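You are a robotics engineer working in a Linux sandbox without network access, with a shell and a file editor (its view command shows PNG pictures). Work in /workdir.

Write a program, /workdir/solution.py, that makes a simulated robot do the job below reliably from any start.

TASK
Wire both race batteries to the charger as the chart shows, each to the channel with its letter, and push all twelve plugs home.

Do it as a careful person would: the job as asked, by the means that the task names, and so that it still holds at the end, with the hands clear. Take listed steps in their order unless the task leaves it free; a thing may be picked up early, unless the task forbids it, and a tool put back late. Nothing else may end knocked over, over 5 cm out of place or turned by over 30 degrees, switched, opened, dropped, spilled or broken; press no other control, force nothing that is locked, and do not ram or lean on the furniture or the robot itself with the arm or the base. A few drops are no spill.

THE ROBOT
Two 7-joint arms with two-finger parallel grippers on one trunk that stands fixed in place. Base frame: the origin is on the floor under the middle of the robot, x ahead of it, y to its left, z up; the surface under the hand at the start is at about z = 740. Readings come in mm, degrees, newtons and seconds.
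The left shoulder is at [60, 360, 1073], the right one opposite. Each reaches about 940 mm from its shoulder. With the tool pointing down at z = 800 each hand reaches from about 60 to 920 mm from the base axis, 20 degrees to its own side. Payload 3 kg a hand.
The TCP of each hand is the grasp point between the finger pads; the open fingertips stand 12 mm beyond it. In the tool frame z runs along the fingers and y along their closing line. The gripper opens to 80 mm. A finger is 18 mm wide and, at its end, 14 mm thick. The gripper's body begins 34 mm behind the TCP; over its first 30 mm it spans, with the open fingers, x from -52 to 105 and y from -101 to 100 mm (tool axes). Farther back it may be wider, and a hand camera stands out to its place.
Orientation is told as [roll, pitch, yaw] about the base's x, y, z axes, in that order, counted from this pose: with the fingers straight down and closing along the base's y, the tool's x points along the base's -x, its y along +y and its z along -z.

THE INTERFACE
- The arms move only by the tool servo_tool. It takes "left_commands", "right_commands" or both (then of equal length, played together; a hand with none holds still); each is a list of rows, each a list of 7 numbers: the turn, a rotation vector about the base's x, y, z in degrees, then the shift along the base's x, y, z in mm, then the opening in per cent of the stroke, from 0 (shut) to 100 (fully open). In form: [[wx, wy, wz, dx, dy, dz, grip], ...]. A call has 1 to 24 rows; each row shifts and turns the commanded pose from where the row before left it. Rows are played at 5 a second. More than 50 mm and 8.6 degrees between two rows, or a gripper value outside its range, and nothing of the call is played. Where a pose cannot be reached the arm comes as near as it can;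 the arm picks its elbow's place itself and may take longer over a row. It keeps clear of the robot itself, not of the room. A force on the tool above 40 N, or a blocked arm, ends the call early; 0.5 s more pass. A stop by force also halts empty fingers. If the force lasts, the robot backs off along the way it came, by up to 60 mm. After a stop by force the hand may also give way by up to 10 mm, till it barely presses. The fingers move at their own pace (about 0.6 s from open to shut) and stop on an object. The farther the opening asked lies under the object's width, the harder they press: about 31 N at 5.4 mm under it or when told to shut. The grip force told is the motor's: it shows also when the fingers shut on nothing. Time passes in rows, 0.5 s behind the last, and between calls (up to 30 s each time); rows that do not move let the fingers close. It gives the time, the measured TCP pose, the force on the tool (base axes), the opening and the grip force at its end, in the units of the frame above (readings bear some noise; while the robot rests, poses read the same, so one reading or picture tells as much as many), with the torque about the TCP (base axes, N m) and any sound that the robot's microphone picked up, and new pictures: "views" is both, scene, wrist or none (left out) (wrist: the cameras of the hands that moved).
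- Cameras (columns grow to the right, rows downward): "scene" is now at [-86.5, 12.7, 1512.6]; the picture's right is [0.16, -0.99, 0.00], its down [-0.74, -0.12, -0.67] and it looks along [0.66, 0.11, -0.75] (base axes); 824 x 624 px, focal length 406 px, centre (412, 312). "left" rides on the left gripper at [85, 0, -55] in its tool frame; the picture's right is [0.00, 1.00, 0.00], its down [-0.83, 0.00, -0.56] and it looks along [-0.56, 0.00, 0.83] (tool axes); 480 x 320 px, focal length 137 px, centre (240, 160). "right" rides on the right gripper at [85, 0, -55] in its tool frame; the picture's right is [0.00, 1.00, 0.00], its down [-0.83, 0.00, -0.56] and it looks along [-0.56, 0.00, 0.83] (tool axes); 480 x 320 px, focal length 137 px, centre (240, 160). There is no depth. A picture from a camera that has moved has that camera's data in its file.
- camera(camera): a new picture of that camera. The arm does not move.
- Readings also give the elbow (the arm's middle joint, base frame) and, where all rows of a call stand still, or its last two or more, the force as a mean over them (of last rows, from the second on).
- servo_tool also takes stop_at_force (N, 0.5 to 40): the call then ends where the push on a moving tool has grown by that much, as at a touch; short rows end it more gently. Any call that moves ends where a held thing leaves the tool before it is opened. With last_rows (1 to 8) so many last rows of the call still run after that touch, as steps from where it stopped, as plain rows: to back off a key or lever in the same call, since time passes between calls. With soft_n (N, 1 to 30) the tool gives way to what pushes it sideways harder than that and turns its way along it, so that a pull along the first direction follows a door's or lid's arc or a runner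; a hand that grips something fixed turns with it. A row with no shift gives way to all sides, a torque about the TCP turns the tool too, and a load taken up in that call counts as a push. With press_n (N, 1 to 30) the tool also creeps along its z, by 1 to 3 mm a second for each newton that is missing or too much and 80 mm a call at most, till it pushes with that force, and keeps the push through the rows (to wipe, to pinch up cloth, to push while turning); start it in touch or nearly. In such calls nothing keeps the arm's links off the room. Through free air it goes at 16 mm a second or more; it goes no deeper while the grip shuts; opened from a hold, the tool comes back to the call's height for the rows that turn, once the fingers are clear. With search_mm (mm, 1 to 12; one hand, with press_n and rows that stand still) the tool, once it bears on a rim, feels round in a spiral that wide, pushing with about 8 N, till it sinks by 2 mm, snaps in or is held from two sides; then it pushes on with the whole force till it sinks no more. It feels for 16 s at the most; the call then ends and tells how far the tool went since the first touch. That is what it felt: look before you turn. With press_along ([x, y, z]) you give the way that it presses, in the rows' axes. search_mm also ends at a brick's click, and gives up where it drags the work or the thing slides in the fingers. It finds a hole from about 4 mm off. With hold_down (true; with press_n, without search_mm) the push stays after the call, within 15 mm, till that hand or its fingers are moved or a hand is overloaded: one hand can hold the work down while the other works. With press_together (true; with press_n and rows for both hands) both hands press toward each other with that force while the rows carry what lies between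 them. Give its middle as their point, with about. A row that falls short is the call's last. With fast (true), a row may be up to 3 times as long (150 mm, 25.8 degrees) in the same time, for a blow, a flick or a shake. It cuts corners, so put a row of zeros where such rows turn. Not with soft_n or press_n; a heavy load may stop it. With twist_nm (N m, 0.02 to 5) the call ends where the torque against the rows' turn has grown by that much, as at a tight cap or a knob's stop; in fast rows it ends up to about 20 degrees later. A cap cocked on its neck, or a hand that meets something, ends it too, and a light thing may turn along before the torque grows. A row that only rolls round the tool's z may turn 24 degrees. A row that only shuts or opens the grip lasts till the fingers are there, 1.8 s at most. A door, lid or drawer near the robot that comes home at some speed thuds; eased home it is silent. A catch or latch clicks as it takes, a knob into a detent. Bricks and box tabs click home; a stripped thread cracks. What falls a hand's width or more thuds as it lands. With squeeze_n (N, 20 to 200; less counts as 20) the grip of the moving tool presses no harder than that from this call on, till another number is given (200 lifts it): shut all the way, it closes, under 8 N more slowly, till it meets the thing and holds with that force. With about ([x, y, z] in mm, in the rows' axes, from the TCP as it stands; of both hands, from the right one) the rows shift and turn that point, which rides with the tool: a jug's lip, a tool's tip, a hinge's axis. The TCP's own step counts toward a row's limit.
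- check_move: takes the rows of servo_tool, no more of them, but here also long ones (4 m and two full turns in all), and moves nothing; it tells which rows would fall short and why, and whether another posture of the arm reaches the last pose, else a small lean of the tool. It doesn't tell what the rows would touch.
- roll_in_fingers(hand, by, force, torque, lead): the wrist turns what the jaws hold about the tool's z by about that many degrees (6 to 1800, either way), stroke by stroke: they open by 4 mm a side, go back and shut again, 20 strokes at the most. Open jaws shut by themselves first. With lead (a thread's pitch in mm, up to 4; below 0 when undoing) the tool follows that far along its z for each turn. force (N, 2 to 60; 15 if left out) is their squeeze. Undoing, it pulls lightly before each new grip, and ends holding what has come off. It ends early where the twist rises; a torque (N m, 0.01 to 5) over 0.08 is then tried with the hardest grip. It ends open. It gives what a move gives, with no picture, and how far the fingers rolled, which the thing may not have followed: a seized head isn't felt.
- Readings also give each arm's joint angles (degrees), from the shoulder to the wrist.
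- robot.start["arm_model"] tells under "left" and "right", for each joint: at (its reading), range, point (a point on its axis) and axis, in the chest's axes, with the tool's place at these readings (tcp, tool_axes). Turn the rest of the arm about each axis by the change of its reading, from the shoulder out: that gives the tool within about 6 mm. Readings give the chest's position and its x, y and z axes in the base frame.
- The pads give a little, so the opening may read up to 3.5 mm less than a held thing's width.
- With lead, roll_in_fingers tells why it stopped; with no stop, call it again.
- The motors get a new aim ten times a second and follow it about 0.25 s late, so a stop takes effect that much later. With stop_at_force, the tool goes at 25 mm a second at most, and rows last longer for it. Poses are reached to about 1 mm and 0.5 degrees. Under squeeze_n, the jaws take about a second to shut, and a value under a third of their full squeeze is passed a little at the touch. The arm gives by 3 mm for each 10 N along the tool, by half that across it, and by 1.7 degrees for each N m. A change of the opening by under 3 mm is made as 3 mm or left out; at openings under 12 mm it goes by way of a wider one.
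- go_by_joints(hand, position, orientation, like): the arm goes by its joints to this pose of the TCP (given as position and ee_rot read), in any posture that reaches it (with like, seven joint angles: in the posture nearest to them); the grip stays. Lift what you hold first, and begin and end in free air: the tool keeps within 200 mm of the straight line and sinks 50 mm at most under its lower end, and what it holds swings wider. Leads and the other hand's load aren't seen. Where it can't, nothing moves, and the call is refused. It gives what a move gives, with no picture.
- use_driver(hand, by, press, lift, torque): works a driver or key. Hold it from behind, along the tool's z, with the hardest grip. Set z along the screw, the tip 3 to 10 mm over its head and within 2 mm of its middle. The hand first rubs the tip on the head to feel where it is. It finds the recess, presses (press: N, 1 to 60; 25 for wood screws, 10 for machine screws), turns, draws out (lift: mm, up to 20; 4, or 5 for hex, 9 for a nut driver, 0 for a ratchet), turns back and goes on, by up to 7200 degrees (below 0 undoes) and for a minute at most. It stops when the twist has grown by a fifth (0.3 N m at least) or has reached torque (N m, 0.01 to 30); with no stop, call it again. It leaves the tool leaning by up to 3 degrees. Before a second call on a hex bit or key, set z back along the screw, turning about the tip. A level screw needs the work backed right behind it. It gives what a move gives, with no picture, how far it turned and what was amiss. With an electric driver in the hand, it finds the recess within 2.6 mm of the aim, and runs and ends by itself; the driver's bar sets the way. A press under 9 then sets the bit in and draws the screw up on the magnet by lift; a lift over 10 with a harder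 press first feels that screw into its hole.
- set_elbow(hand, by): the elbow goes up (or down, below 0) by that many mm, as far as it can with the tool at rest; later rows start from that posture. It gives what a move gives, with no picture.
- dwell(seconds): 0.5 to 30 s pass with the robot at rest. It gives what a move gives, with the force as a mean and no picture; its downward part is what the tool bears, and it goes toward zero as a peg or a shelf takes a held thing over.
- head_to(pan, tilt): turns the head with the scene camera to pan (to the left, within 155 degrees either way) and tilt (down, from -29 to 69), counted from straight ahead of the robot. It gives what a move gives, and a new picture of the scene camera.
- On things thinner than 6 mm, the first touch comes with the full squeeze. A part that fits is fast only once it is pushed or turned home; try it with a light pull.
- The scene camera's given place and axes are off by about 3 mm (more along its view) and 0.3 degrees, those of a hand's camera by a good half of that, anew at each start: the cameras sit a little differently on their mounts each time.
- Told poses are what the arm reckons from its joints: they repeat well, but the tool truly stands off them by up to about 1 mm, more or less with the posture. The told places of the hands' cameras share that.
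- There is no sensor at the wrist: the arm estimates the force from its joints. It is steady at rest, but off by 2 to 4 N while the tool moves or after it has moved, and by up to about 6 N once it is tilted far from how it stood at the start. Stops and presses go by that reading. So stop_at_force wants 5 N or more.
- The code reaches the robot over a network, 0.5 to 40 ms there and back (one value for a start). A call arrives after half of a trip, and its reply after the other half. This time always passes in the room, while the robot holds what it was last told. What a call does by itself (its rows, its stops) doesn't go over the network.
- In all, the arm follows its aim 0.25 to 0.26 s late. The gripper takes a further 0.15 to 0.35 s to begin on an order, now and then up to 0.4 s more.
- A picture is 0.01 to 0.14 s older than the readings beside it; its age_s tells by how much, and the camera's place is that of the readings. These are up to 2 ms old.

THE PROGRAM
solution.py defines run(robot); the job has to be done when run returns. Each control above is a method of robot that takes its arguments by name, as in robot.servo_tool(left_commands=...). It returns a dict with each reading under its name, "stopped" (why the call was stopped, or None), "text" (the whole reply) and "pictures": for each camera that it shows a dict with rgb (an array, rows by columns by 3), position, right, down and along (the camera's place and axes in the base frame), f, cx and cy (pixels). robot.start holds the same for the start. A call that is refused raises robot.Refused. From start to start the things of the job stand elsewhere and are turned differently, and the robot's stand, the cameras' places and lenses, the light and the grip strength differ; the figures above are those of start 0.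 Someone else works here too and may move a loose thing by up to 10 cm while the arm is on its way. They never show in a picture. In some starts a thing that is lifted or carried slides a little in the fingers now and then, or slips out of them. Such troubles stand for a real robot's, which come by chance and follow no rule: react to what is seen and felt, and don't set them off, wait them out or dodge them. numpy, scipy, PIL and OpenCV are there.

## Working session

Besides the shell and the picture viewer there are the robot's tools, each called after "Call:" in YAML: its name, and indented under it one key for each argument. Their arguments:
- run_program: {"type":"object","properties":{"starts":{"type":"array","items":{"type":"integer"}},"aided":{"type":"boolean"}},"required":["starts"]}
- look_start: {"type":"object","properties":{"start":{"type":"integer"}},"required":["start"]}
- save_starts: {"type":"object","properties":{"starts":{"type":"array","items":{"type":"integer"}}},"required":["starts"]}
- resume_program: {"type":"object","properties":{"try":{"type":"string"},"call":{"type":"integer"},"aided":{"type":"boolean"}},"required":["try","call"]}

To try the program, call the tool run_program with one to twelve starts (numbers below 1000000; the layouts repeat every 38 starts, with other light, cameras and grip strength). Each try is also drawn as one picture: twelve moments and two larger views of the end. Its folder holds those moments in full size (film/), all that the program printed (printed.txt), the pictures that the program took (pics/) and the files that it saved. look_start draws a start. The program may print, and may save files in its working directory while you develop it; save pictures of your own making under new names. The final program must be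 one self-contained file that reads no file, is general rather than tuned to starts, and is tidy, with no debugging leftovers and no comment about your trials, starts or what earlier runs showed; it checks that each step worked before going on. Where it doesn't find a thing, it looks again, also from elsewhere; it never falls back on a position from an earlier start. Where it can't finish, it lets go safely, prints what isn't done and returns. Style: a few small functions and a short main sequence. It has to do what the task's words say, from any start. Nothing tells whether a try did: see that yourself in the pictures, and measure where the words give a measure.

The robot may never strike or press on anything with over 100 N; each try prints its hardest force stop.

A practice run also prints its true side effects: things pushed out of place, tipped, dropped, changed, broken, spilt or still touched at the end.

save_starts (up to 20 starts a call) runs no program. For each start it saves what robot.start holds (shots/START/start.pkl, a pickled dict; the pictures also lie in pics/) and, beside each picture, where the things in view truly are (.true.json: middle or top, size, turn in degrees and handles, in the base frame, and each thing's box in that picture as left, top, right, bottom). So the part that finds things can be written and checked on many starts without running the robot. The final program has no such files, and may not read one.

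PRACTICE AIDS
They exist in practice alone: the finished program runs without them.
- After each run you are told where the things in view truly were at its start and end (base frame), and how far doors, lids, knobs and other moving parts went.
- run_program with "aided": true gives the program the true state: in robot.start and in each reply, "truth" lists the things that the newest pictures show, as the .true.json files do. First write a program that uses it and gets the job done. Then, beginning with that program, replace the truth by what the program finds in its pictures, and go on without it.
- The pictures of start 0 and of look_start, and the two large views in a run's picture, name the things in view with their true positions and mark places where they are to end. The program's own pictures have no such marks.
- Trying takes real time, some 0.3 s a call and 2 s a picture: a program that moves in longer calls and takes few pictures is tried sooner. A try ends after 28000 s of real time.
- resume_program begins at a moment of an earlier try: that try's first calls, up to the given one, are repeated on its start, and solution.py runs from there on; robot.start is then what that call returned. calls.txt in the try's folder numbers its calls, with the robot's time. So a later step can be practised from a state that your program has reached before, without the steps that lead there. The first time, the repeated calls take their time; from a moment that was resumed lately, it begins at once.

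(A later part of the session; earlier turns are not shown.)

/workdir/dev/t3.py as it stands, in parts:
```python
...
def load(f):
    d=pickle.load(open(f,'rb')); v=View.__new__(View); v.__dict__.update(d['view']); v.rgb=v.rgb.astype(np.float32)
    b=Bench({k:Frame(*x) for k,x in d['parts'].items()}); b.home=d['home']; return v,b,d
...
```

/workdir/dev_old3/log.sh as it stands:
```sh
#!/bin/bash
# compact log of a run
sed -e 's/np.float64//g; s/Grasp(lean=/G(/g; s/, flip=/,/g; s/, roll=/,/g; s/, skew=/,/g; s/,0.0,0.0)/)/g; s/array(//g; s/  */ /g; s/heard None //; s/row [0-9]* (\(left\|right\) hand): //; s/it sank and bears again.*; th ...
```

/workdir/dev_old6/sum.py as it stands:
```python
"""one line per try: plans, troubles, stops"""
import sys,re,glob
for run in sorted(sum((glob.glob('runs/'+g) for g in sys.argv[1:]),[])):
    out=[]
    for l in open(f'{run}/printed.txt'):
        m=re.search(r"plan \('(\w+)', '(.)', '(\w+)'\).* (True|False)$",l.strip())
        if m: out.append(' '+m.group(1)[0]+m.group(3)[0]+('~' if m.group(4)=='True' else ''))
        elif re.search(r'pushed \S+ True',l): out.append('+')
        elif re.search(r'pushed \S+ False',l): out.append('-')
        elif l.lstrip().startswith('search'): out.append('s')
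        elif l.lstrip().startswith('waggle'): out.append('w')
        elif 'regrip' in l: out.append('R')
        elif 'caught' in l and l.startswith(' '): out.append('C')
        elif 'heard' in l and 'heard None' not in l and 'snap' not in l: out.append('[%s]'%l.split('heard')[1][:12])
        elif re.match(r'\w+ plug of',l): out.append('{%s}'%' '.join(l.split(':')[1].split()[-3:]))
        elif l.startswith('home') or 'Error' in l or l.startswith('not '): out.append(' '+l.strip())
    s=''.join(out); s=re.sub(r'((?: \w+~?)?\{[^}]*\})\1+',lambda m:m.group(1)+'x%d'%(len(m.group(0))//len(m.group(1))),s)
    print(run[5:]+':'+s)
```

```bash
cd /workdir; cat dev/p2_view.py dev/p3_plug.py; cat dev/dbg.py dev/build.py dev/mk.py
```

```text
# ---------------------------------------------------------------- pictures

class View:
    """A picture and its camera. A hand's picture also knows the tool's pose and the finger gap."""

    def __init__(self, picture, hand=None):
        self.rgb = np.asarray(picture["rgb"], np.float32)
        self.f, self.centre = picture["f"], np.array([picture["cx"], picture["cy"]]) - 0.5
        self.told = (np.array(picture["position"], float),
                     np.stack([picture["right"], picture["down"], picture["along"]], 1))
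        self.at, self.axes = self.told
        self.signs = None
        if hand is not None:
            self.tcp, self.tool, self.gap = hand.at, hand.axes, hand.gap
            self.correct(hand.mount)

    def correct(self, mount):
        """Allow for the camera's shift and turn on its mount, both in the camera's own axes."""
        at, axes = self.told
        self.at = at + axes @ mount[:3]
        self.axes = axes @ Rotation.from_rotvec(mount[3:], degrees=True).as_matrix()

    def pixel(self, points):
        local = (points - self.at) @ self.axes
        return self.centre + self.f * local[..., :2] / np.maximum(local[..., 2:], 5.0)

    def sample(self, image, points):
        """The image's values where a grid of points appears; zero outside the picture."""
        pixel = np.clip(self.pixel(points), -9, 9999).astype(np.float32)
        return cv2.remap(image, pixel[..., 0], pixel[..., 1], cv2.INTER_LINEAR)

    def cover(self, *shapes):
        """The pixels that these convex shapes hide."""
        mask = np.zeros(self.rgb.shape[:2], np.uint8)
        for points in shapes:
            cv2.fillConvexPoly(mask, cv2.convexHull(np.rint(self.pixel(points)).astype(np.int32)), 1)
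        return mask > 0

    def own_hand(self, margin=2.0):
        side = self.gap / 2
        finger = np.vstack([corners((-9 - margin, side - 1, -8), (9 + margin, side + 14 + margin, 12 + margin)),
                            corners((-11, side + 3, -36), (11, side + 28, -30))])
        shapes = (finger, finger * [1, -1, 1], corners((-25, -104, -50), (23, 104, -34)))
        return self.cover(*[self.tcp + shape @ self.tool.T for shape in shapes])


def plane(frame, xs, ys):
    """A grid of points in a frame's x-y plane; rows run along x."""
    x, y = np.meshgrid(xs, ys, indexing="ij")
    return frame.outward(np.stack([x, y, 0 * x], -1))


def spot_batteries(view, mat):
    """Rough frames of both batteries from a wide view: the nearest blue and green bars."""
    grid = plane(Frame(UP * (mat + SOCKET_HEIGHT["A"])), np.arange(300, 1000, 3), np.arange(-700, 700, 3))
    r, g, b = np.moveaxis(np.log(view.sample(view.rgb, grid) + 8), -1, 0)
    found = {}
    for letter, mask in (("A", (b - r > 0.55) & (b - g > 0.2)), ("B", (g - r > 0.5) & (g - b > 0.3))):
        labels, count = ndimage.label(ndimage.binary_closing(mask, iterations=2))
        blobs = [grid[labels == k] for k in range(1, count + 1)]
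        bars = [blob.mean(0) for blob in blobs if 250 < len(blob) < 1400 and np.ptp(blob[:, 1]) > 100]
        if not bars:
            return None
        found[letter] = min(bars, key=lambda point: point[0])
    across = found["A"] - found["B"]
    if not 130 < np.linalg.norm(across) < 260:
        return None
    yaw = (np.degrees(np.arctan2(across[1], across[0])) % 180.0) - 90.0
    return {letter: Frame(Frame(point, yaw).outward([10, -16, 0]), yaw) for letter, point in found.items()}


PAINT = {"red": (160, 35, 30), "black": (20, 20, 22), "white": (178, 180, 177),
         "A": (33, 80, 142), "B": (32, 110, 52), "charger": (36, 41, 48)}


def socket_pattern(part, colour, step):
    """How a socket looks from straight in front; columns run along the slot."""
    line = (np.arange(4 * int(19 / step)) + 0.5) * step / 4
    along, across = np.meshgrid(line - line.mean(), line - line.mean())
    radius = np.hypot(along, across)
    image = np.full(radius.shape + (3,), PAINT[part], np.float32)
    image[radius < 8.0] = PAINT["white"]
    if colour == "white":
        image[(abs(along) < 5.2) & (abs(across) < 3.0)] = PAINT["black"]
    else:
        image[(radius < 7.6) & (radius > 3.1)] = PAINT[colour]
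        image[radius < 2.5] = PAINT["black"]
    return cv2.GaussianBlur(cv2.resize(image, None, fx=0.25, fy=0.25, interpolation=cv2.INTER_AREA), (0, 0), 0.6 / step)


def socket_match(view, socket, part, colour, reach, step=0.5):
    """How well a socket's pattern fits at each point of its face within reach, and those points."""
    pattern = socket_pattern(part, colour, step)
    line = np.arange(len(pattern) + 2 * int(reach / step)) * step
    along, across = np.meshgrid(line - line.mean(), line - line.mean())
    grid = socket.outward(np.stack([0 * along, along, across], -1))
    match = cv2.matchTemplate(view.sample(view.rgb, grid), pattern, cv2.TM_CCOEFF_NORMED)
    return match, ndimage.uniform_filter(grid, (2, 2, 1))[len(pattern) // 2:, len(pattern) // 2:]


def sight_socket(view, socket, part, colour, reach):
    """The pixel of a socket's middle, or None where it is not plainly seen."""
    sight = socket.at - view.at
    if sight @ socket.axes[:, 0] < 0.33 * np.linalg.norm(sight) or np.linalg.norm(sight) > 270:
        return None
    match, grid = socket_match(view, socket, part, colour, reach)
    row, column = np.unravel_index(match.argmax(), match.shape)
    if match.max() < 0.72 or min(row, column) == 0 or max(row, column) == len(match) - 1:
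        return None
    point = grid[row, column].copy()
    for (before, best, after), way in ((match[row - 1:row + 2, column], grid[1, 0] - grid[0, 0]),
                                       (match[row, column - 1:column + 2], grid[0, 1] - grid[0, 0])):
        point += way * 0.5 * (before - after) / min(before - 2 * best + after, -1e-6)
    return view.pixel(point)


def marks(bench, part):
    """The empty sockets of a part that stand out from their ground."""
    return [key for key in bench.sockets(part) if key not in bench.home and (part, key[2]) != ("charger", "black")]


def search_part(bench, part, view, reach):
    """Move a part's frame to where its red and white sockets fit best, within reach of where it was."""
    start = bench.parts[part]
    redness = np.log(view.rgb[..., 0] + 8) - np.log(view.rgb[..., 1] + 8)
    maps = {"red": np.clip(redness / 0.6, 0, 1), "black": np.clip(1 - view.rgb.max(-1) / 80, 0, 1),
            "white": np.clip(view.rgb.min(-1) / 110, 0, 1)}
    ring = [(np.cos(a), np.sin(a)) for a in np.arange(8) * np.pi / 4]
    line = np.arange(-reach, reach + 1, 1.5)
    shifts = plane(Frame(np.zeros(3)), line, line)
    best = (-np.inf, start)
    for yaw in start.yaw + np.arange(-6, 7, 2.0):
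        bench.parts[part] = Frame(start.at, yaw)
        score = 0
        for key in marks(bench, part):
            socket = bench.socket(*key)
            for (radius, weight), (c, s) in itertools.product(((6.0, 1.0), (10.5, -1.0)), ring):
                score = score + weight * view.sample(maps[key[2]], socket.outward([0, radius * c, radius * s]) + shifts)
        if np.max(score) > best[0]:
            best = (np.max(score), Frame(start.at + shifts.reshape(-1, 3)[np.argmax(score)], yaw))
    bench.parts[part] = best[1]


def fit_parts(bench, groups, views, mount=None, reach=6.0):
    """Move each group of parts as one piece to fit its sockets in these views.

    Given a mount, fit it and the mat's height too. Returns how many sightings of each group agree with the fit.
    """
    sightings = [(view, key, sight_socket(view, bench.socket(*key), part, key[2], reach))
                 for view in views for part in bench.parts for key in marks(bench, part)]
    sightings = [sighting for sighting in sightings if sighting[2] is not None]
    before = dict(bench.parts)
    spread = np.array([12.0, 8.0, 1.5] * len(groups) + ([] if mount is None else [2, 2, 2.5, 0.25, 0.25, 0.25, 4]))
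    start = np.zeros(len(spread))
    if mount is not None:
        start[-7:-1] = mount

    def misfit(values):
        rise = 0.0 if mount is None else values[-1]
        for group, (x, y, yaw) in zip(groups, values[:3 * len(groups)].reshape(-1, 3)):
            middle = np.mean([before[part].at for part in group], axis=0)
            moved = Frame(middle + [x, y, rise], yaw)
            bench.parts.update({part: Frame(moved.outward(before[part].at - middle), before[part].yaw + yaw) for part in group})
        if mount is not None:
            mount[:] = values[-7:-1]
            for view in views:
                view.correct(mount)
        errors = [(view.pixel(bench.socket(*key).at) - pixel) / 0.4 for view, key, pixel in sightings]
        return np.concatenate(errors + [values / spread])

    errors = misfit(least_squares(misfit, start, loss="soft_l1").x)[:2 * len(sightings)].reshape(-1, 2)
    agree = [key[0] for (_, key, _), error in zip(sightings, errors) if np.linalg.norm(error) < 4]
    DEBUG.append(("fit", [(key[0][0] + key[1] + key[2][0], (0.4 * error).round(1).tolist()) for (_, key, _), error in zip(sightings, errors)]))  #dbg
    return [sum(part in group for part in agree) for group in groups]


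# ---------------------------------------------------------------- finding plugs

def on_board(view, bench, low, high):
    """The pixels whose rays meet the mat's plane between these bounds."""
    rows, columns = np.indices(view.rgb.shape[:2])
    rays = np.dstack([columns - view.centre[0], rows - view.centre[1], np.full(rows.shape, view.f)]) @ view.axes.T
    points = bench.board.inward(view.at + rays * (view.at[2] - bench.mat) / np.maximum(-rays[..., 2:], 1e-3))
    return np.all((points[..., :2] > low) & (points[..., :2] < high), axis=-1)


def colour_signs(view, bench):
    """For each plug colour and for gold, an image from -1 (not that colour) to 1; 0 where it can't be told."""
    if view.signs is None:
        log = np.log(view.rgb + 6)
        hand = view.own_hand()
        bodies = view.cover(*[box.corners() for box in bench.bodies() + bench.seated()])
        mat = on_board(view, bench, (-140, -380), (140, 380)) & ~(hand | bodies)
        log -= np.median(log[mat if mat.sum() > 500 else ~hand], axis=0)
        soft = cv2.GaussianBlur(log, (0, 0), 1.0)
        plain = ((np.ptp(soft, axis=-1) < 0.09) & (abs(soft.mean(-1)) < 0.5) & ~(hand | bodies)).astype(np.float32)
        light = cv2.GaussianBlur(plain * log.mean(-1), (0, 0), 12) / (cv2.GaussianBlur(plain, (0, 0), 12) + 0.01)
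        r, g, b = np.moveaxis(log, -1, 0) - light
        tint = soft[..., 0] - soft[..., 1]
        signs = {"red": (r - g - 0.5) / 0.3,
                 "black": np.min([(9 * np.clip(tint, -0.025, 0.08) - g - 0.58) / 0.25, (-0.1 - g) / 0.12, (0.35 - r + g) / 0.1], 0),
                 "white": np.minimum((r - 0.6 * b - 0.09) / 0.09, (0.42 - np.maximum(r - b, r - g)) / 0.1),
                 "gold": np.minimum(r - b - 0.28, g - b - 0.17) / 0.15}
        view.signs = {name: np.where(hand | bodies, 0, np.clip(sign, -1, 1)).astype(np.float32)
                      for name, sign in signs.items()}
    return view.signs


def plug_shapes(colour):
    """The convex pieces of a plug: body, tail, a stub of cable and nose."""
    ring = np.array([(0, np.cos(a), np.sin(a)) for a in np.arange(6) * np.pi / 3])
    body = corners((-PLUG_BODY, -6, -PLUG_HALF_HEIGHT), (0, 6, PLUG_HALF_HEIGHT))
    tail = np.vstack([3.8 * ring - [PLUG_BODY, 0, 0], 2.4 * ring - [PLUG_TAIL, 0, 0]])
    cable = np.vstack([1.6 * ring - [PLUG_TAIL, 0, 0], 1.6 * ring - [PLUG_TAIL + 15, 0, 0]])
    if colour == "white":
        return body, tail, cable, corners((0, -4.6, -2.7), (NOSE[colour], 4.6, 2.7))
    return body, tail, cable, np.vstack([2 * ring, 2 * ring + [NOSE[colour] - 0.5, 0, 0]])


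def coverage(outline, pixels):
    """How much of each pixel lies inside the convex hull of some image points."""
    hull = cv2.convexHull(outline.astype(np.float32))[:, 0].astype(float)
    edges = np.roll(hull, -1, 0) - hull
    normals = edges[:, ::-1] * [-1, 1] / (np.linalg.norm(edges, axis=1, keepdims=True) + 1e-9)
    depth = (pixels @ normals.T - (hull * normals).sum(1)).min(1)
    return np.clip(0.5 + depth / 1.5, 0, 1)


def plug_scorer(view, bench, colour, near):
    """A function that tells which share of a plug's outline in this view is filled with the right colours.

    A patch of the colour that is much wider than a plug scores less.
    """
    signs, shapes = colour_signs(view, bench), plug_shapes(colour)
    region = view.cover(near.outward(corners((-56, -17, -9), (24, 17, 15))))
    pixels = np.argwhere(region)[:, ::-1].astype(float)
    own, gold = signs[colour][region], signs["gold"][region]
    full = cv2.contourArea(cv2.convexHull(view.pixel(near.outward(shapes[0])).astype(np.float32))) * 1.25 + 1
    beside = near.outward(np.linspace([(-24, y, 0) for y in (-36, -14, 14, 36)], [(0, y, 0) for y in (-36, -14, 14, 36)], 12))
    spill = np.maximum(view.sample(signs[colour], beside), 0).mean(0).reshape(2, 2).min(1).max()

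    def score(plug):
        body, tail, cable, nose = (coverage(view.pixel(plug.outward(points)), pixels) for points in shapes)
        rest = np.maximum(np.maximum(body, tail), 0.7 * cable)
        if colour == "white":
            return np.maximum(rest, nose) @ own / full - spill
        return (rest @ own + 2.5 * np.maximum(nose - rest, 0) @ gold) / full - spill
    return score


def fit_plug(views, bench, colour, guess):
    """The frame near a guess in which a plug fits these views best, and its score in each of them."""
    scorers = [plug_scorer(view, bench, colour, guess) for view in views]
    stiff = 0.002 if len(views) > 1 else 0.05

    def plug_at(v):
        return swivelled(replace(guess, at=guess.at + v[:3]), 3 * v[3], 3 * v[4])

    def cost(v):
        return stiff * (np.hypot(v[2], 0.5) + np.hypot(v[4], 0.5)) - np.mean([score(plug_at(v)) for score in scorers])

    simplex = np.vstack([np.zeros(5), 2.0 * np.eye(5)])
    best = minimize(cost, np.zeros(5), method="Nelder-Mead",
                    options={"initial_simplex": simplex, "xatol": 0.1, "fatol": 1e-3, "maxfev": 300})
    plug = plug_at(best.x)
    return plug, [score(plug) for score in scorers]


def plug_guesses(view, bench, colour, centre, reach, height):
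    """Frames where a plug of this colour may lie, the likeliest first."""
    line = np.arange(-reach, reach + 1, 1.5)
    grid = plane(Frame(np.r_[centre[:2], height]), line, line)
    signs = colour_signs(view, bench)
    own, gold = ((view.sample(signs[name], grid) + 1) * (view.sample(abs(signs[name]) + 1, grid) > 1) / 2
                 for name in (colour, "gold"))
    offsets = plane(Frame(np.zeros(3)), *[np.arange(-33, 34, 1.5)] * 2)
    yaws, scores = np.arange(0, 360, 10.0), []
    for yaw in yaws:
        x, y, _ = np.moveaxis(offsets @ turn(yaw), -1, 0)
        zones = ((abs(x) < 11) & (abs(y) < 5.5), (abs(x) < 12) & (abs(abs(y) - 13) < 2.5), (abs(x + 21) < 8) & (abs(y) < 2),
                 (abs(x + 25) < 5) & (abs(abs(y) - 6.5) < 1.5), (abs(x - 27) < 4) & (abs(y) < 4), (abs(x - 19) < 6) & (abs(y) < 2))
        body, flanks, tail, neck, ahead, pin = (zone.astype(np.float32) / zone.sum() for zone in zones)
        score = cv2.filter2D(own, -1, body - 0.5 * flanks + 0.15 * (tail - neck - ahead))
        scores.append(score if colour == "white" else score + cv2.filter2D(gold, -1, 0.25 * pin))
    best, which = np.max(scores, 0), np.argmax(scores, 0)
    x, y, _ = np.moveaxis(bench.board.inward(grid), -1, 0)
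    peaks = np.argwhere((best == ndimage.maximum_filter(best, 11)) & (best > 0.5) & (x > -165) & (x < 148) & (abs(y) < 430))
    peaks = sorted(map(tuple, peaks), key=lambda peak: -best[peak])[:6]
    return [Frame(grid[peak], yaws[which[peak]]) for peak in peaks]


def find_plugs(view, bench, colour, centre, reach):
    """The loose plugs of one colour that a view shows within reach of a point, each with its score."""
    found = []
    for middle in plug_guesses(view, bench, colour, centre, reach, bench.mat + PLUG_HALF_HEIGHT):
        shoulder = PLUG_BODY / 2 - (NOSE[colour] / 3 if colour == "white" else 0)
        guesses = [Frame(Frame(middle.at, yaw).outward([shoulder, 0, 0]), yaw) for yaw in (middle.yaw, middle.yaw + 180)]
        fits = [fit_plug([view], bench, colour, guess) for guess in guesses
                if plug_scorer(view, bench, colour, guess)(guess) > -0.1]
        if fits:
            plug, (score,) = max(fits, key=lambda fit: fit[1])
            DEBUG.append(("plug", colour, plug.outward([-9.5 if colour != "white" else -12.5, 0, 0]).round(1), round(wrap(plug.yaw)), np.round([f[1][0] for f in fits], 2).tolist()))  #dbg
            if score > 0.42 and abs(bench.board.inward(plug.at)[0]) < 162 and all(np.linalg.norm(plug.at - other.at) > 9 for _, other in found):
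                found.append((score, plug))
    return found


# ---------------------------------------------------------------- development aids
import pickle
from PIL import Image
np.set_printoptions(suppress=True, precision=1, linewidth=250)
DEBUG, OPT, COUNT, STATE = [], {}, [0], {}
def note(*a): print(*a, flush=True)
def show(view, loose, hand):
    s = 2; im = cv2.resize(view.rgb.astype('u1'), None, fx=s, fy=s, interpolation=cv2.INTER_CUBIC)
    truth = [t for t in STATE.get('truth') or [] if t['name'].endswith('plug')]
    out = []
    for colour, found in loose.items():
        for score, p in found:
            for pts in plug_shapes(colour):
                h = cv2.convexHull((((view.pixel(p.outward(pts)) + .5) * s - .5) * 16).astype(np.int32)); cv2.polylines(im, [h], True, (0, 255, 255), 1, cv2.LINE_AA, 4)
            c = p.outward([-9.5 if colour != 'white' else -12.5, 0, 0]); rel = STATE['bench'].board.inward(c)
            txt = '%s %.2f (%.0f %.0f %.0f) h%.0f p%.0f' % (colour[0], score, *rel, wrap(p.yaw), p.pitch)
            T = [t for t in truth if colour in t['name']]
            if T:
                t = min(T, key=lambda t: np.linalg.norm(c - t['centre'])); e = c - t['centre']
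                txt += ' e(%.0f %.0f %.0f)' % tuple(e)
            out.append(txt)
    COUNT[0] += 1; note('  see#%d' % COUNT[0], hand.clock, ' | '.join(out))
    Image.fromarray(im).save('see%03d.jpg' % COUNT[0], quality=85)
    v = View.__new__(View); v.__dict__.update(view.__dict__); v.rgb = view.rgb.astype('u1'); v.signs = None
    b = STATE['bench']
    pickle.dump(dict(view=v.__dict__, parts={k: (f.at, f.yaw) for k, f in b.parts.items()}, home=set(b.home), sign=hand.sign, truth=truth, all=STATE.get('truth')), open('see%03d.pkl' % COUNT[0], 'wb'))
    DEBUG.clear()
class Spy:
    def __init__(s, robot): s.r = robot; s.start = robot.start; s.Refused = robot.Refused
    def __getattr__(s, name):
        def call(**k):
            r = getattr(s.r, name)(**k)
            if name == 'camera': STATE['truth'] = r.get('truth')
            return r
        return call
def spy(hand, key, seat):
    """picture from the hand and truth of the held plug against its socket"""
    key = STATE['key'] = key or STATE['key']
    view = View(hand.robot.camera(camera=hand.side)["pictures"][hand.side], hand); show(view, {}, hand)
    T = [t for t in STATE.get('truth') or [] if t['name'] == key[2] + ' plug']
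    if T:
        want = STATE['bench'].socket(*key).outward([-9.5 if key[2] != 'white' else -12.5, 0, 0]) + hand.at - seat[:3]
        t = min(T, key=lambda t: np.linalg.norm(want - t['centre']))
        note('   held: truth-want', (t['centre'] - want).round(0), 'tilt', t.get('tilt'), 'yaw', t.get('yaw'))
_run = run
def run(robot):
    key = tuple(robot.start['left_position']) + tuple(robot.start['right_position'])
    for k, o in OPTIONS:
        if k is None or np.abs(np.subtract(k, key)).max() < 0.6: OPT.update(o)
    note('options', OPT)
    _run(Spy(robot))
    print(' ' * 1500)
def restore(robot, pkl, side):
    """hand, bench from a saved view"""
    d = pickle.load(open('/workdir/runs/' + pkl, 'rb')); robot.start = robot.dwell(seconds=0.5)
    bench = STATE['bench'] = Bench({k: Frame(*v) for k, v in d['parts'].items()}, set(d['home']))
    h = Hand(robot, side); h.aim = h.wound(h.aim); at, axes = d['view']['told']
    h.mount[:] = np.r_[(d['view']['at'] - at) @ axes, Rotation.from_matrix(axes.T @ d['view']['axes']).as_rotvec(degrees=True)]
    return h, bench
def truth(robot, side, name):
    return [(t['centre'], t['yaw'], t['tilt']) for t in robot.camera(camera=side)['truth'] if t['name'] == name]
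"""python3 dev/build.py [final] ; options per start from dev/opts.py"""
import sys,glob,pickle,re
src=''.join(open(f).read() for f in sorted(glob.glob('/workdir/dev/p[1-9]_*.py')))
if sys.argv[1:]==['final']:
    src=''.join(l for l in src.splitlines(True) if '#dbg' not in l)
else:
    ns={}; exec(open('/workdir/dev/opts.py').read(),ns); O=[]
    for k,o in ns['OPTS'].items():
        if k is None: O.append((None,o)); continue
        s=pickle.load(open(f'/workdir/shots/{k%38}/start.pkl','rb')); O.append((tuple(s['left_position'])+tuple(s['right_position']),o))
    src+=open('/workdir/dev/dbg.py').read()+'OPTIONS = %r\n'%O
compile(src,'solution.py','exec'); open('/workdir/solution.py','w').write(src); print(len(src.splitlines()),'lines')
"""python3 dev/mk.py exp.py : library + an experiment's run()"""
import sys,glob
src=''.join(open(f).read() for f in sorted(glob.glob('/workdir/dev/p[1-9]_*.py')))+open('/workdir/dev/dbg.py').read()+'OPTIONS=[]\n'+open(sys.argv[1]).read()+'\n_r=run\ndef run(robot):\n    _r(robot)\n'
compile(src,'solution.py','exec'); open('/workdir/solution.py','w').write(src)
```

```bash
cd /workdir; ls; ls -d */039* 2>/dev/null | head -20; cat dev/t9.py; cat dev/t10.py; cat dev/kin.py; cat dev/t6.py; cat dev/e12.py
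```

```text
dev
dev_old1
dev_old2
dev_old3
dev_old4
dev_old5
dev_old6
dev_old7
pics
runs
shots
solution.py
start0
v
runs/039_start18
runs/039_start19
runs/039_start20
runs/039_start22
runs/039_start23
runs/039_start24
runs/039_start28
runs/039_start29
runs/039_start33
runs/039_start34
runs/039_start35
runs/039_start37
import json,glob,numpy as np
out=[]
for s in range(38):
    T=[]
    for f in glob.glob('/workdir/shots/%d/pics/*.true.json'%s):
        d=json.load(open(f)); T+=d if isinstance(d,list) else d.get('things',d)
    P=np.array([t['centre'] for t in T if t['name'].endswith('plug')])
    mid=(P[:,1].max()+P[:,1].min())/2; A=P[P[:,1]>mid]; B=P[P[:,1]<mid]
    a=A[A[:,0].argmin()]; b=B[B[:,0].argmin()]; c=(a+b)[:2]/2+[113,0]
    dl=np.hypot(c[0]+20-60,360-c[1]-28); dr=np.hypot(c[0]+20-60,360+c[1]-28)
    out.append('%d:(%.0f,%.0f) %.0f/%.0f'%(s,*c,800-dl,800-dr))
print('  '.join(out))
exec(open('/workdir/dev/t2.py').read().split("def show")[0])
b.home|={('charger','A','black'),('A','A','black')}
key=('charger','A','white'); s=b.socket(*key)
hard=[x for x in b.seated() if x.high[1]==6]; soft=[x for x in b.seated() if x.high[1]==3]
for lean in (0,5,8,10,12,15):
    p=Grasp(lean).pose(s); out=[]
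    for back in (0,10,20):
        q=shifted(p,-back*s.axes[:,0]); out.append('%.0f/%.0f'%(clearance(HAND_BODY,[q],hard+b.bodies()),clearance(HAND_BODY,[q],soft)))
    W=b.board.inward(p[:3]+HAND_BODY@tool_axes(p).T); cam=W[W[:,0]<-45]
    print(lean,b.board.inward(p[:3]).round(),out,cam[cam[:,2].argmin()].round())
import pickle,numpy as np
from scipy.spatial.transform import Rotation as R
from scipy.optimize import least_squares
M=pickle.load(open('/workdir/shots/0/start.pkl','rb'))['arm_model']
CH=np.array([0,0,1073.1])
def fk(side,q):
    m=M[side]; Rm=np.eye(3); t=np.zeros(3)
    for a,p,d in zip(m['axis'],m['point'],np.array(q)-m['at']):
        r=R.from_rotvec(np.array(a)/np.linalg.norm(a)*np.radians(d)).as_matrix(); p=np.array(p)
        t=t+Rm@(p-r@p); Rm=Rm@r
    return Rm@m['tcp']+t+CH, Rm@np.array(m['tool_axes']).T
def ik(side,at,axes,q0):
    lo,hi=np.array(M[side]['range']).T
    def f(q):
        p,a=fk(side,q); return np.r_[p-at,200*R.from_matrix(a@axes.T).as_rotvec(),0.002*(q-q0)]
    r=least_squares(f,np.clip(q0,lo+1.1,hi-1.1),bounds=(lo+1,hi-1),max_nfev=60); return r.x,np.linalg.norm(r.fun[:6])
exec(open('/workdir/dev/t2.py').read().split("def show")[0])
h.reaches=lambda *p:True; h.aim=np.zeros(6)
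def show(key,x,y,yaw,clutter=[]):
    t=time.time(); cl=[plug_box(lying(*c),'red') for c in clutter]
    try: p=choose_plan(h,b,key,lying(x,y,yaw),cl,90,True)
    except Trouble as e: print(key,x,y,yaw,e,'%.2f'%(time.time()-t)); return
    print(key,x,y,yaw,'->',tuple(p.grasp.__dict__.values()),b.board.inward(p.goal.at).round(),round(p.goal.yaw),p.detour,'%.2f'%(time.time()-t))
P=lambda xs,s=1:[(x,216*s,-90*s) for x in xs]
b.home|={('charger','A','black')}
for c in [(38,143,-5),(60,190,12),(100,235,26)]: show(('A','A','black'),*c,P([-114,-72,-15,27]))
b.home|={('A','A','black'),('charger','A','white')}
for c in [(6,154,34),(30,242,43)]: show(('A','A','white'),*c,P([-114,-72]))
b.home.clear(); b.home|={('charger','A','white')}
for c in [(6,154,34),(30,242,43)]: show(('A','A','white'),*c,P([-114,-72,83,125]))
b.home|={('A','A','white'),('charger','A','black')}
for c in [(33,180,13),(74,197,12),(53,186,16)]: show(('A','A','black'),*c,P([-114,-72]))
b.home|={('A','A','black'),('charger','A','red')}
for c in [(-34,186,18),(-24,184,16)]: show(('A','A','red'),*c)
b.home|={('A','A','red'),('charger','B','red')}; h.sign=-1
for c in [(16,-144,-31),(30,-242,-43)]: show(('B','B','red'),*c,P([-114,-72,83,125],-1))
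b.home|={('B','B','red'),('charger','B','white')}
for c in [(36,-189,-10),(60,-207,-12)]: show(('B','B','white'),*c,P([-114,-72],-1))
b.home|={('B','B','white'),('charger','B','black')}
for c in [(13,-181,-20),(10,-195,-29)]: show(('B','B','black'),*c)
b.home.clear(); b.home|={('charger','B','red'),('B','B','red')}
show(('charger','B','white'),62,-201,96,[(77,-211,75)]); show(('charger','B','white'),77,-211,75,[(62,-201,96)])
h.sign=1; b.home|={('charger','A','red')}; show(('A','A','red'),-28,185,14,[(-18,170,39)])
def twisted(pose, centre, turning):
    rotation = Rotation.from_rotvec(turning, degrees=True)
    yaw, roll, pitch = Rotation.from_matrix(rotation.as_matrix() @ tool_axes(pose) * [-1, 1, -1]).as_euler("ZXY", degrees=True)
    return np.r_[centre + rotation.apply(pose[:3] - centre), pose[3] + wrap(yaw - pose[3]), pitch, roll]
def run(robot):
    h, bench = restore(robot, '037_start22/see017.pkl', 'left'); h.grip = 0; h.aim[3] = 90; h.resync()
    key = ('A', 'A', 'white'); sock = bench.socket(*key); axis = sock.axes[:, 0]
    seat = shifted(h.aim, 16 * axis)
    p = Push(h, None, axis, 8, seat)
    def T(msg):
        t = min(truth(robot, 'left', 'white plug'), key=lambda t: np.linalg.norm(t[0] - sock.at))
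        print(msg, 'depth %.1f force %.0f' % (p.depth, p.force), h.clicked, t, sock.at, round(sock.yaw, 1))
    p.press(9); h.waggle(axis, None); p.press(9); T('easy')
    p.press(23); T('hard')
    if not h.clicked:
        base = h.aim
        for a in (-3, -6, 0, 3, 6, 0):
            h.play([twisted(base, sock.at, a * UP)]); print('  twist', a, round(p.depth, 1), (h.force - p.rest).round(1), h.clicked)
            if h.clicked: break
        p.press(23); T('twisted')
```

```bash
cd /workdir; ls runs/039_start24 | head -8; grep -c . runs/039_start24/calls.txt; sed -n 1,6p runs/039_start24/calls.txt | cut -c1-250; grep -n -i "short\|reach" runs/039_start24/calls.txt | head -8 | cut -c1-250; grep -h "unreachable" runs/039_*/printed.txt | cut -c1-160 | sort | uniq -c | sort -rn | head -8; python3 dev/t9.py; python3 dev/t10.py; cat dev/t2.py | head -20
```

```text
calls.txt
film
film.png
pics
printed.txt
see001.jpg
see001.pkl
see002.jpg
1243
1 2.0 s servo_tool
2 4.3 s servo_tool
3 5.4 s head_to
4 9.1 s servo_tool
5 9.9 s servo_tool
6 9.9 s camera
      9    unreachable right hand would fall short: row 3 (row 3: the arm is stretched; short by 25.0 mm and 0.0 degrees; another pos
      6    unreachable right hand would fall short: row 6, 7 (row 6: the arm is stretched; short by 4.0 mm and 3.0 degrees; no clear 
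      6    unreachable right hand would fall short: row 3, 4 (row 3: the arm is stretched; short by 62.0 mm and 0.0 degrees; another 
      4    unreachable right hand would fall short: row 4, 5 (row 4: the arm is stretched; short by 4.0 mm and 0.0 degrees; no clear 
      3    unreachable right hand would fall short: row 7 (row 7: the arm is stretched; short by 86.0 mm and 0.0 degrees; no clear po
      3    unreachable right hand would fall short: row 4, 5 (row 4: the arm is stretched; short by 5.0 mm and 0.0 degrees; no clear 
      3    unreachable right hand would fall short: row 3, 4 (row 3: the arm is stretched; short by 75.0 mm and 0.0 degrees; another 
      3    unreachable left hand would fall short: row 7 (row 7: the arm is stretched; short by 32.0 mm and 0.0 degrees; no clear pos
0:(700,64) 87/31  1:(684,-38) 57/91  2:(680,-52) 53/101  3:(706,-22) 46/65  4:(747,30) 31/6  5:(742,-24) 13/33  6:(688,46) 92/50  7:(690,64) 97/38  8:(684,-14) 68/82  9:(692,54) 91/42  10:(697,58) 88/36  11:(693,-54) 41/90  12:(694,30) 80/53  13:(750,-2) 16/18  14:(686,128) 123/8  15:(694,-12) 61/71  16:(692,48) 89/46  17:(708,110) 96/-1  18:(756,54) 32/-13  19:(688,-26) 59/84  20:(744,-18) 14/30  21:(696,86) 100/22  22:(695,-14) 59/72  23:(749,2) 18/16  24:(750,36) 30/-0  25:(744,-38) 5/37  26:(742,22) 33/14  27:(690,-20) 61/79  28:(703,-62) 29/84  29:(706,-106) 4/97  30:(747,-32) 5/32  31:(738,-56) 1/49  32:(738,66) 53/-4  33:(686,-130) 6/123  34:(693,-52) 43/89  35:(698,-120) 2/109  36:(692,-38) 50/85  37:(752,10) 18/10
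0 [20. 26. 40.] ['18/8', '18/1', '20/5'] [-75.   4.  87.]
5 [19. 26. 40.] ['20/-1', '21/-2', '23/2'] [-80.   4.  79.]
8 [19. 26. 41.] ['17/-2', '17/-2', '19/2'] [-82.   4.  75.]
10 [19. 26. 41.] ['13/-1', '13/-1', '18/1'] [-84.   4.  71.]
12 [18. 26. 41.] ['10/-2', '10/-2', '16/1'] [-85.   4.  68.]
15 [18. 26. 41.] ['5/-2', '7/-1', '14/1'] [-87.   4.  63.]
exec(open('/workdir/dev/off.py').read())
for f in ('p4_hand','p5_plan'): exec(open(f'/workdir/dev/{f}.py').read())
b=Bench({'A':Frame(np.array([614.,66,774.3]),0),'B':Frame(np.array([614.,-98,774.3]),0),'charger':Frame(np.array([733.,0,781.3]),0)},set())
h=Hand.__new__(Hand); h.sign=1
def lying(x,y,yaw,c='red'):
    return Frame(Frame(b.board.outward([x,y,5.5]),yaw).outward([9.5,0,0]),yaw)
def show(key,x,y,yaw,clutter=[]):
    t=time.time(); p=next(plans(h,b,key,lying(x,y,yaw),[plug_box(lying(*c),'red') for c in clutter],90,True),None)
    print(key,x,y,yaw,'->',p and (tuple(p.grasp.__dict__.values()),b.board.inward(p.goal[:3]).round(),p.goal[3:].round(),p.detour),'%.2f'%(time.time()-t))
if __name__=='__main__':
  L=[(-112,215,-90),(-70,215,-90),(74,215,-90),(116,215,-90)]; R=[(x,-y,90) for x,y,_ in L]
  b.home|={('charger','A','white')}
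  for c in [(7,198,11),(2,187,31),(13,201,10),(-6,203,74),(45,200,25),(20,185,5)]: show(('A','A','white'),*c,L)
  b.home|={('A','A','white'),('charger','A','black')}
  for c in [(74,204,14),(109,205,8),(10,205,10),(38,143,-4)]: show(('A','A','black'),*c,L[:2])
  b.home|={('A','A','black'),('charger','A','red')}
  for c in [(-34,186,18),(-41,199,27),(-20,223,24)]: show(('A','A','red'),*c)
  b.home|={('A','A','red'),('charger','B','red')}; h.sign=-1
  for c in [(23,-193,-9),(17,-192,-10),(-7,-197,-13)]: show(('B','B','red'),*c,R)
  b.home|={('B','B','red'),('charger','B','white')}
```

```bash
cd /workdir; python3 dev/sum.py '039_*'; cat dev/log.sh; python3 - <<'E'
import pickle
s=pickle.load(open('/workdir/shots/0/start.pkl','rb'))
print(s.keys()); print(s['arm_model']); print(s['text'][:1500])
E
```

```text
039_start18: cb.+ Ab..R+ cw.+ Aw~ Aw.+{on its way}x7 cr.+ Br~ Br.+ cw~ cw.+ Bw~ Bw.RRR-{it is home} Bw~{on its way}x2 Bw{on its way}x3{at the socket}x7[ pop  [ 519.]{on its way}x7[ thud  [748.]{come out again}{on its way}x7{at the socket}x7 not home: red plug of channel A; red plug of battery A; black plug of channel B; white plug of channel B; black plug of battery B; white plug of battery B
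039_start19: cb.+ Ab~ Ab.+ cw.+F40R Aw~ Aw.+ cr{was not felt}x7 cr.+ Br~ Br.R+ cwSLIP{on its way} cw.+ Bw~ Bw...+ cb.+ Bb~ Bb.+ cr.+ ArSLIP{on its way}x2 Ar.........-{not click home} Ar{(gap 13.2 mm)} Ar{(gap 13.6 mm)} Ar~ Ar~ not home: red plug of battery A
039_start20: cb.+ Ab~ Ab.+ cw.+ Aw~ Aw~ Aw~ Aw~ Aw.+ cr.+ Ar.+ cr.+ Br~ Br.+ cw.+ Bw~ Bw.+ cb.+ Bb~ Bb.+ all twelve plugs are home
039_start22: cb.R+ Ab~ Ab.+ cw.+ Aw~ Aw.+ cr.+ Ar.+ cr.+ Br~ Br..R+ cw.+ Bw~ Bw.+ cb.+ Bb~ Bb.+ all twelve plugs are home
039_start23: cb.+ Ab~ Ab.R+ cw.+ Aw~ Aw.+ cr.+ Ar.+ cr.+ Br~ Br~ Br.+ cw.+ Bw~ Bw.+ cb.+ Bb~ Bb.R+ all twelve plugs are home
039_start24: cb.+ Ab.R+ cw.+ Aw~ Aw.+ cr.+ Ar.+ cr.+[ pop  [746.8]{come out again} Br~ Br.........-{not click home} Br..R+ cw~ cw.+ Bw~ Bw..+ cb.+ Bb..+ cr~ cr.+ all twelve plugs are home
039_start28: cb.+ Ab.R+ cw.+ Aw~ Aw.+ cr.+ Ar.+ cr.+ Br~ Br.+ cw.+ Bw~ Bw.+ cb.+ Bb~ Bb.+ all twelve plugs are home
039_start29: cb.+ Ab.R+ cw.+[ pop  [708.8]{come out again} Aw~ Aw.......+ cr.+ Ar.+ cr.+ Br~ Br..+ cw.+ Bw~ Bw..+ cb.+ Bb~ Bb.+{at the socket} cw~{it was seen}x2{at the socket}x2 cw~{it was seen}{at the socket} not home: white plug of channel A
039_start33: cbF40.+ Ab.R+ cw.+[ pop  [688.5]{come out again} Aw~ Aw.+ cr.+ Ar.+ cr.+ Br~ Br.+ cw.+ Bw~ Bw.+ cb.+ Bb~ Bb.+{at the socket}x7 not home: white plug of channel A
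039_start34: cb.+ Ab.+ cw.+F40 Aw~ Aw.......+ cr{was not felt}x7 cr.+ Br~ Br.+ cw.+ Bw~ Bw.+ cb.+ Bb~ Bb.+ cr.+ Ar.+ all twelve plugs are home
039_start35: cb.+ Ab...+ cw.{can; nothing moved}C cr.+ Br~ Br.+ cw.+ Bw~ Bw.R+ cb.+ Bb~ Bb.R+{at the socket}x7 cr.+ Ar.+ not home: white plug of channel A; white plug of battery A
039_start37: cb.+ Ab.R+ cw...R-{on its way} cw~{on its way}C cwF40{on its way}x5 crF40{on its way} cr{down on something} cr~ cr{down on something} cr~F40{on its way} cr{down on something} cr~F40{on its way}F40{on its way}F40{on its way} cr~F40{on its way}F40{on its way}F40{on its way}F40{on its way} cw{it was seen}F40{on its way}F40{on its way}F40{on its way}F40{on its way}F40{on its way}F40{on its way}F40{on its way}F40{on its way}F40{on its way}F40{on its way}F40{on its way}F40{on its way} cw~{(gap 0.0 mm)} cwF40{on its way} cw{down on something} cw~F40{on its way} cw~F40{on its way} cw~F40{on its way} cw~F40{on its way} cr{down on something} cr~ cr{down on something} cr~ cr{down on something} cr~ cr{down on something}F40{on its way}F40{on its way}F40{on its way}F40{on its way}F40{on its way}F40{on its way}F40{on its way}F40{on its way}F40{on its way}F40{on its way}F40{on its way}F40{on its way}F40{on its way}F40{on its way}F40{on its way}F40{on its way}F40{on its way}F40{on its way}F40{on its way}F40{on its way}F40{on its way} not home: red plug of channel A; white plug of channel A; red plug of battery A; white plug of battery A; red plug of channel B; black plug of channel B; white plug of channel B; red plug of battery B; black plug of battery B; white plug of battery B
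#!/bin/bash
# compact log of a run: dev/log.sh NAME [width] [extra pattern to drop]
sed -e 's/np.float64//g; s/, 0.0, 0, 0.0)/)/g; s/False/F/g; s/True/T/g; s/array(//g; s/  */ /g; s/heard None //; s/row [0-9]* (\(left\|right\) hand): //; s/it sank and bears again.*; th[e]* /sank /; s/\.\([] ]\)/\1/g; s/\[ /[/g; s/ p-\?0 / /g; s/truth-want //' runs/$1/printed.txt | grep -v '^ *$' | grep -v '^ see#[0-9]* [0-9.]* *$' | grep -v "^ step\|^options\|^survey\|^ hold\|sank${3:+\|$3}" | uniq | cut -c1-${2:-170}
dict_keys(['stopped', 'text', 'clock', 'left_position', 'left_ee_rot', 'left_wrist_force', 'left_torque', 'left_finger_gap', 'left_gripper_force', 'left_joint angles', 'left_elbow', 'right_position', 'right_ee_rot', 'right_wrist_force', 'right_torque', 'right_finger_gap', 'right_gripper_force', 'right_joint angles', 'right_elbow', 'chest position', 'chest axes', 'head pan, tilt', 'pictures', 'arm_model'])
{'left': {'at': [1.2, -10.63, 1.1, 138.6, 0.25, 52.02, 2.14], 'range': [[-164.0, 164.0], [-99.0, 99.0], [-164.0, 164.0], [6.0, 174.0], [-164.0, 164.0], [-33.0, 179.0], [-209.0, 119.0]], 'point': [[60.0, 360.0, 0.0], [60.0, 360.0, 0.0], [1.7, 361.2, 310.6], [82.8, 357.9, 325.8], [436.0, 344.5, 154.6], [436.0, 344.5, 154.6], [523.9, 341.2, 47.6]], 'axis': [[0.0, 0.0, -1.0], [0.021, 0.9998, 0.0], [0.1844, -0.0039, -0.9828], [0.0398, 0.9992, 0.0035], [-0.7878, 0.0292, 0.6153], [0.0371, 0.9993, 0.0001], [-0.0001, -0.0001, 1.0]], 'slides': [False, False, False, False, False, False, False], 'tcp': [523.9, 341.2, -52.4], 'tool_axes': [[-1.0, -0.0001, -0.0001], [-0.0001, 1.0, 0.0001], [0.0001, 0.0001, -1.0]]}, 'right': {'at': [19.37, 1.93, 4.49, 121.99, -0.18, 56.15, 23.88], 'range': [[-164.0, 164.0], [-99.0, 99.0], [-164.0, 164.0], [6.0, 174.0], [-164.0, 164.0], [-33.0, 179.0], [-209.0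, 119.0]], 'point': [[60.0, -360.0, 0.0], [60.0, -360.0, 0.0], [70.0, -356.5, 315.8], [145.4, -323.1, 313.1], [478.8, -175.2, 167.3], [478.8, -175.2, 167.3], [559.1, -139.5, 60.2]], 'axis': [[0.0, 0.0, 1.0], [-0.3317, 0.9434, 0.0], [0.0317, 0.0111, 0.9994], [-0.4045, 0.9145, 0.0026], [0.7584, 0.3371, -0.5578], [-0.4062, 0.9138, 0.0], [-0.0009, -0.0004, -1.0]], 'slides': [False, False, False, False, False, False, False], 'tcp': [559.0, -139.6, -39.8], 'tool_axes': [[-1.0, -0.0015, 0.0009], [-0.0015, 1.0, -0.0004], [-0.0009, -0.0004, -1.0]]}}
clock: 0.0
left_position: [523.8, 341.2, 1020.6]
left_ee_rot: [0.0, 0.0, 0.0]
left_wrist_force: [0.0, 0.0, 0.0]
left_torque: [0.0, 0.0, 0.0]
left_finger_gap: 79.9
left_gripper_force: 0.0
left_joint angles: [1.2, -10.6, 1.1, 138.6, 0.3, 52.0, 2.1]
left_elbow: [83.0, 357.9, 1399.1]
right_position: [559.1, -139.5, 1033.1]
right_ee_rot: [0.0, 0.1, 0.1]
right_wrist_force: [0.0, 0.0, 0.0]
right_torque: [0.0, 0.0, 0.0]
right_finger_gap: 79.9
right_gripper_force: 0.0
right_joint angles: [19.4, 1.9, 4.5, 122.0, -0.2, 56.2, 23.9]
right_elbow: [145.1, -323.0, 1386.2]
chest position: [-0.1, 0.1, 1073.1]
chest axes: [[1.0, 0.0, 0.0], [0.0, 1.0, 0.0], [0.0, 0.0, 1.0]]
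head pan, tilt: [9.3, 48.2]
```

```bash
cd /workdir; dev/log.sh 039_start37 210 | sed -n 18,42p; echo; dev/log.sh 039_start18 210 | grep -n -A26 "plan ('B', 'B', 'white')" | sed -n 1,48p
```

```text
 regrip 166.4 8.4 23
 pushed 176.0 T [-0.1 -0.4 2.3] 11.0
 bottom 11.7 12.1 25
 regrip 179.5 12.1 25
 bottom 12.0 12.2 24 F
follow 202.2 9 [-0 -0 0] -0.0
 see#9 210.4 r 0.80 (-115 215 5) h-88 e(-0 1 1) | r 0.89 (-72 216 5) h-88 e(-1 1 1) | w 0.99 (25 219 6) h-87 e(-0 1 1) | w 0.99 (-17 218 6) h-87 e(-0 1 1)
plan ('charger', 'A', 'white') (0, F) [31 28 32] 0 F
 see#10 215.1 w 0.89 (-17 218 6) h-87 p1 e(-0 1 1)
 gripped 221.0 11.0 [0.1 0 -0.5] 0
 held: [2 1 -6] tilt 116 yaw -92.0
 peck 250.5 (0, 0) touch 2.4 easy 3.6 depth 3.9 force 24
 peck 257.7 (2.2, 0) touch 3.7 easy 4.0 depth 4.2 force 25
 peck 268.7 (-2.2, 0) touch 2.4 easy 4.2 depth 5.4 force 24
 regrip 268.7 5.4 24
 pushed 279.3 F [6.4 -1.6 -2.5] 0.0
 held: [-10 -11 -21] tilt 78 yaw -95.0
 short [817.9 37.6 838.1 -0.2 0 0 ] [799 37.2 837.8] 0.3
white plug of channel A: the left hand was stopped on its way
follow 293.6 8 [3.1 -0.7 0 ] -0.3
 see#14 299.8 r 0.91 (-74 215 5) h-87 e(-0 1 1) | r 0.82 (-116 215 5) h-86 e(-1 1 1) | w 0.87 (45 152 5) h21 e(-1 -1 -0) | w 0.51 (10 13 5) h9 e(-1 -3 -3)
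plan ('charger', 'A', 'white') (15, F, -8, 15, 0) [0 180 6] 9 T
 see#15 307.6 w 0.57 (10 17 9) h-7 p15 e(-1 0 -0)
 short [747 188.2 777.6 9.2 -15 -8 ] [745.9 179.7 791.2] 1.6
white plug of channel A: the left hand was stopped on its way

130:plan ('B', 'B', 'white') (15, F, 8, 15, 0) [50 -230 6] -26 T
131- see#44 740.0 w 0.88 (41 -191 6) h-12 e(24 -219 -26)
132- see#45 763.2 b 0.73 (-116 -214 5) h84 e(0 -1 1) | b 0.72 (-74 -214 5) h86 e(0 -0 1) | w 0.97 (37 -224 6) h-26 e(21 -252 -26)
133:plan ('B', 'B', 'white') (15, F, 0.0, -10, 0.0) [-86 -100 25] -89 F
134- see#46 771.7 w 0.93 (37 -224 6) h-26 e(21 -252 -26)
135- gripped 779.5 10.9 [0.3 0 0.4] 0
136- held: [0 165 -15] tilt 0 yaw 0.0
137- peck 799.4 (0, 0) touch 4.4 easy 4.5 depth 5.4 force 25
138- regrip 799.4 5.4 25
139- regrip 819.4 12.0 32
140- regrip 837.2 11.5 32
141- pushed 854.3 F [4 -10.6 -1.6] 11.3
142- held: [100 141 -4] tilt 90 yaw -90.0
143-white plug of battery B: the plug sticks before it is home
144-follow 869.8 2 [0.5 1.5 0 ] 0.3
145- see#50 874.3 b 0.82 (-75 -217 5) h85 e(0 -0 1) | b 0.78 (-117 -216 5) h85 e(0 -1 1) | w 0.51 (86 -138 6) h49 e(70 -164 -26)
146- unreachable right hand would fall short: row 2, 3 (row 2: the arm is stretched; short by 51.0 mm and 25.0 degrees; no clea
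147- unreachable right hand would fall short: row 3 (row 3: the arm is stretched; short by 12.0 mm and 0.0 degrees; no clear po
148:plan ('B', 'B', 'white') (15, F, 8, 0, 24) [20 -170 6] -6 T
149- short [845.1 -100.1 824.1 49.1 -0 0 ] [799.8 -108.8 873.9] 28.5
150-white plug of battery B: the right hand was stopped on its way
151-follow 887.8 2 [0.1 0.1 0 ] -0.3
152- see#52 892.3 b 0.77 (-118 -216 5) h84 e(-0 -1 1) | b 0.78 (-76 -217 5) h86 e(-0 -0 1) | w 0.62 (86 -141 6) h48 e(69 -167 -26)
153- unreachable right hand would fall short: row 2, 3 (row 2: the arm is stretched; short by 50.0 mm and 25.0 degrees; no clea
154- unreachable right hand would fall short: row 2, 3 (row 2: the arm is stretched; short by 36.0 mm and 21.0 degrees; no clea
155- unreachable right hand would fall short: row 2, 3 (row 2: the arm is stretched; short by 28.0 mm and 11.0 degrees; no clea
156- unreachable right hand would fall short: row 3 (row 3: the arm is stretched; short by 24.0 mm and 0.0 degrees; no clear po
157:plan ('B', 'B', 'white') (30, F, 8, 0, 0) [19 -164 6] 21 T
158- short [860.3 -85.2 824.2 47.9 -0.1 0 ] [798.5 -108.5 873.3] 33.9
159-white plug of battery B: the right hand was stopped on its way
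160-follow 906.2 2 [0.1 0.2 0 ] -0.3
161- see#54 910.7 b 0.72 (-118 -216 5) h85 e(-0 -1 1) | b 0.80 (-75 -217 6) h86 e(0 -0 1) | w 0.74 (84 -142 6) h49 e(67 -169 -26)
162:plan ('B', 'B', 'white') (30, F, 0.0, 20, 3) [-86 -100 25] -89 F
163- short [857 -89.7 824.2 68.5 -0.1 0 ] [803.1 -107.3 875 ] 19.6
164-white plug of battery B: the right hand was stopped on its way
165-follow 920.6 2 [0.1 -0.1 0 ] -0.2
166- see#56 925.0 b 0.82 (-117 -216 5) h85 e(-0 -1 1) | b 0.83 (-75 -217 5) h86 e(0 -0 1) | w 0.62 (83 -143 5) h49 e(67 -169 -26)
167:plan ('B', 'B', 'white') (30, F, 0.0, 15, 3) [-86 -100 25] -89 F
168- short [856.5 -90 824.1 64.5 0.2 0 ] [802.4 -107.5 873.9] 21.9
169-white plug of battery B: the right hand was stopped on its way
170-follow 934.7 2 [-0 -0.1 0 ] -0.2
171- see#58 939.2 b 0.75 (-117 -216 5) h85 e(0 -1 1) | b 0.74 (-75 -217 5) h85 e(0 -0 1) | w 0.63 (84 -142 5) h49 e(68 -169 -26)
172:plan ('B', 'B', 'white') (30, F, 0.0, 20, 3) [-86 -100 25] -89 F
173- short [857.9 -89.5 824.1 68.8 0.1 0 ] [804 -106.7 873 ] 18.7
174-white plug of battery B: the right hand was stopped on its way
175-follow 949.6 3 [-0 -0.6 0 ] -0.3
176- see#60 957.6 b 0.76 (-117 -216 6) h84 e(0 -1 1) | b 0.74 (-75 -217 5) h86 e(0 -1 1) | w 0.62 (84 -140 6) h49 e(67 -167 -26)
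177- unreachable right hand would fall short: row 4, 5 (row 4: the arm is stretched; short by 4.0 mm and 0.0 degrees; no clear 
```

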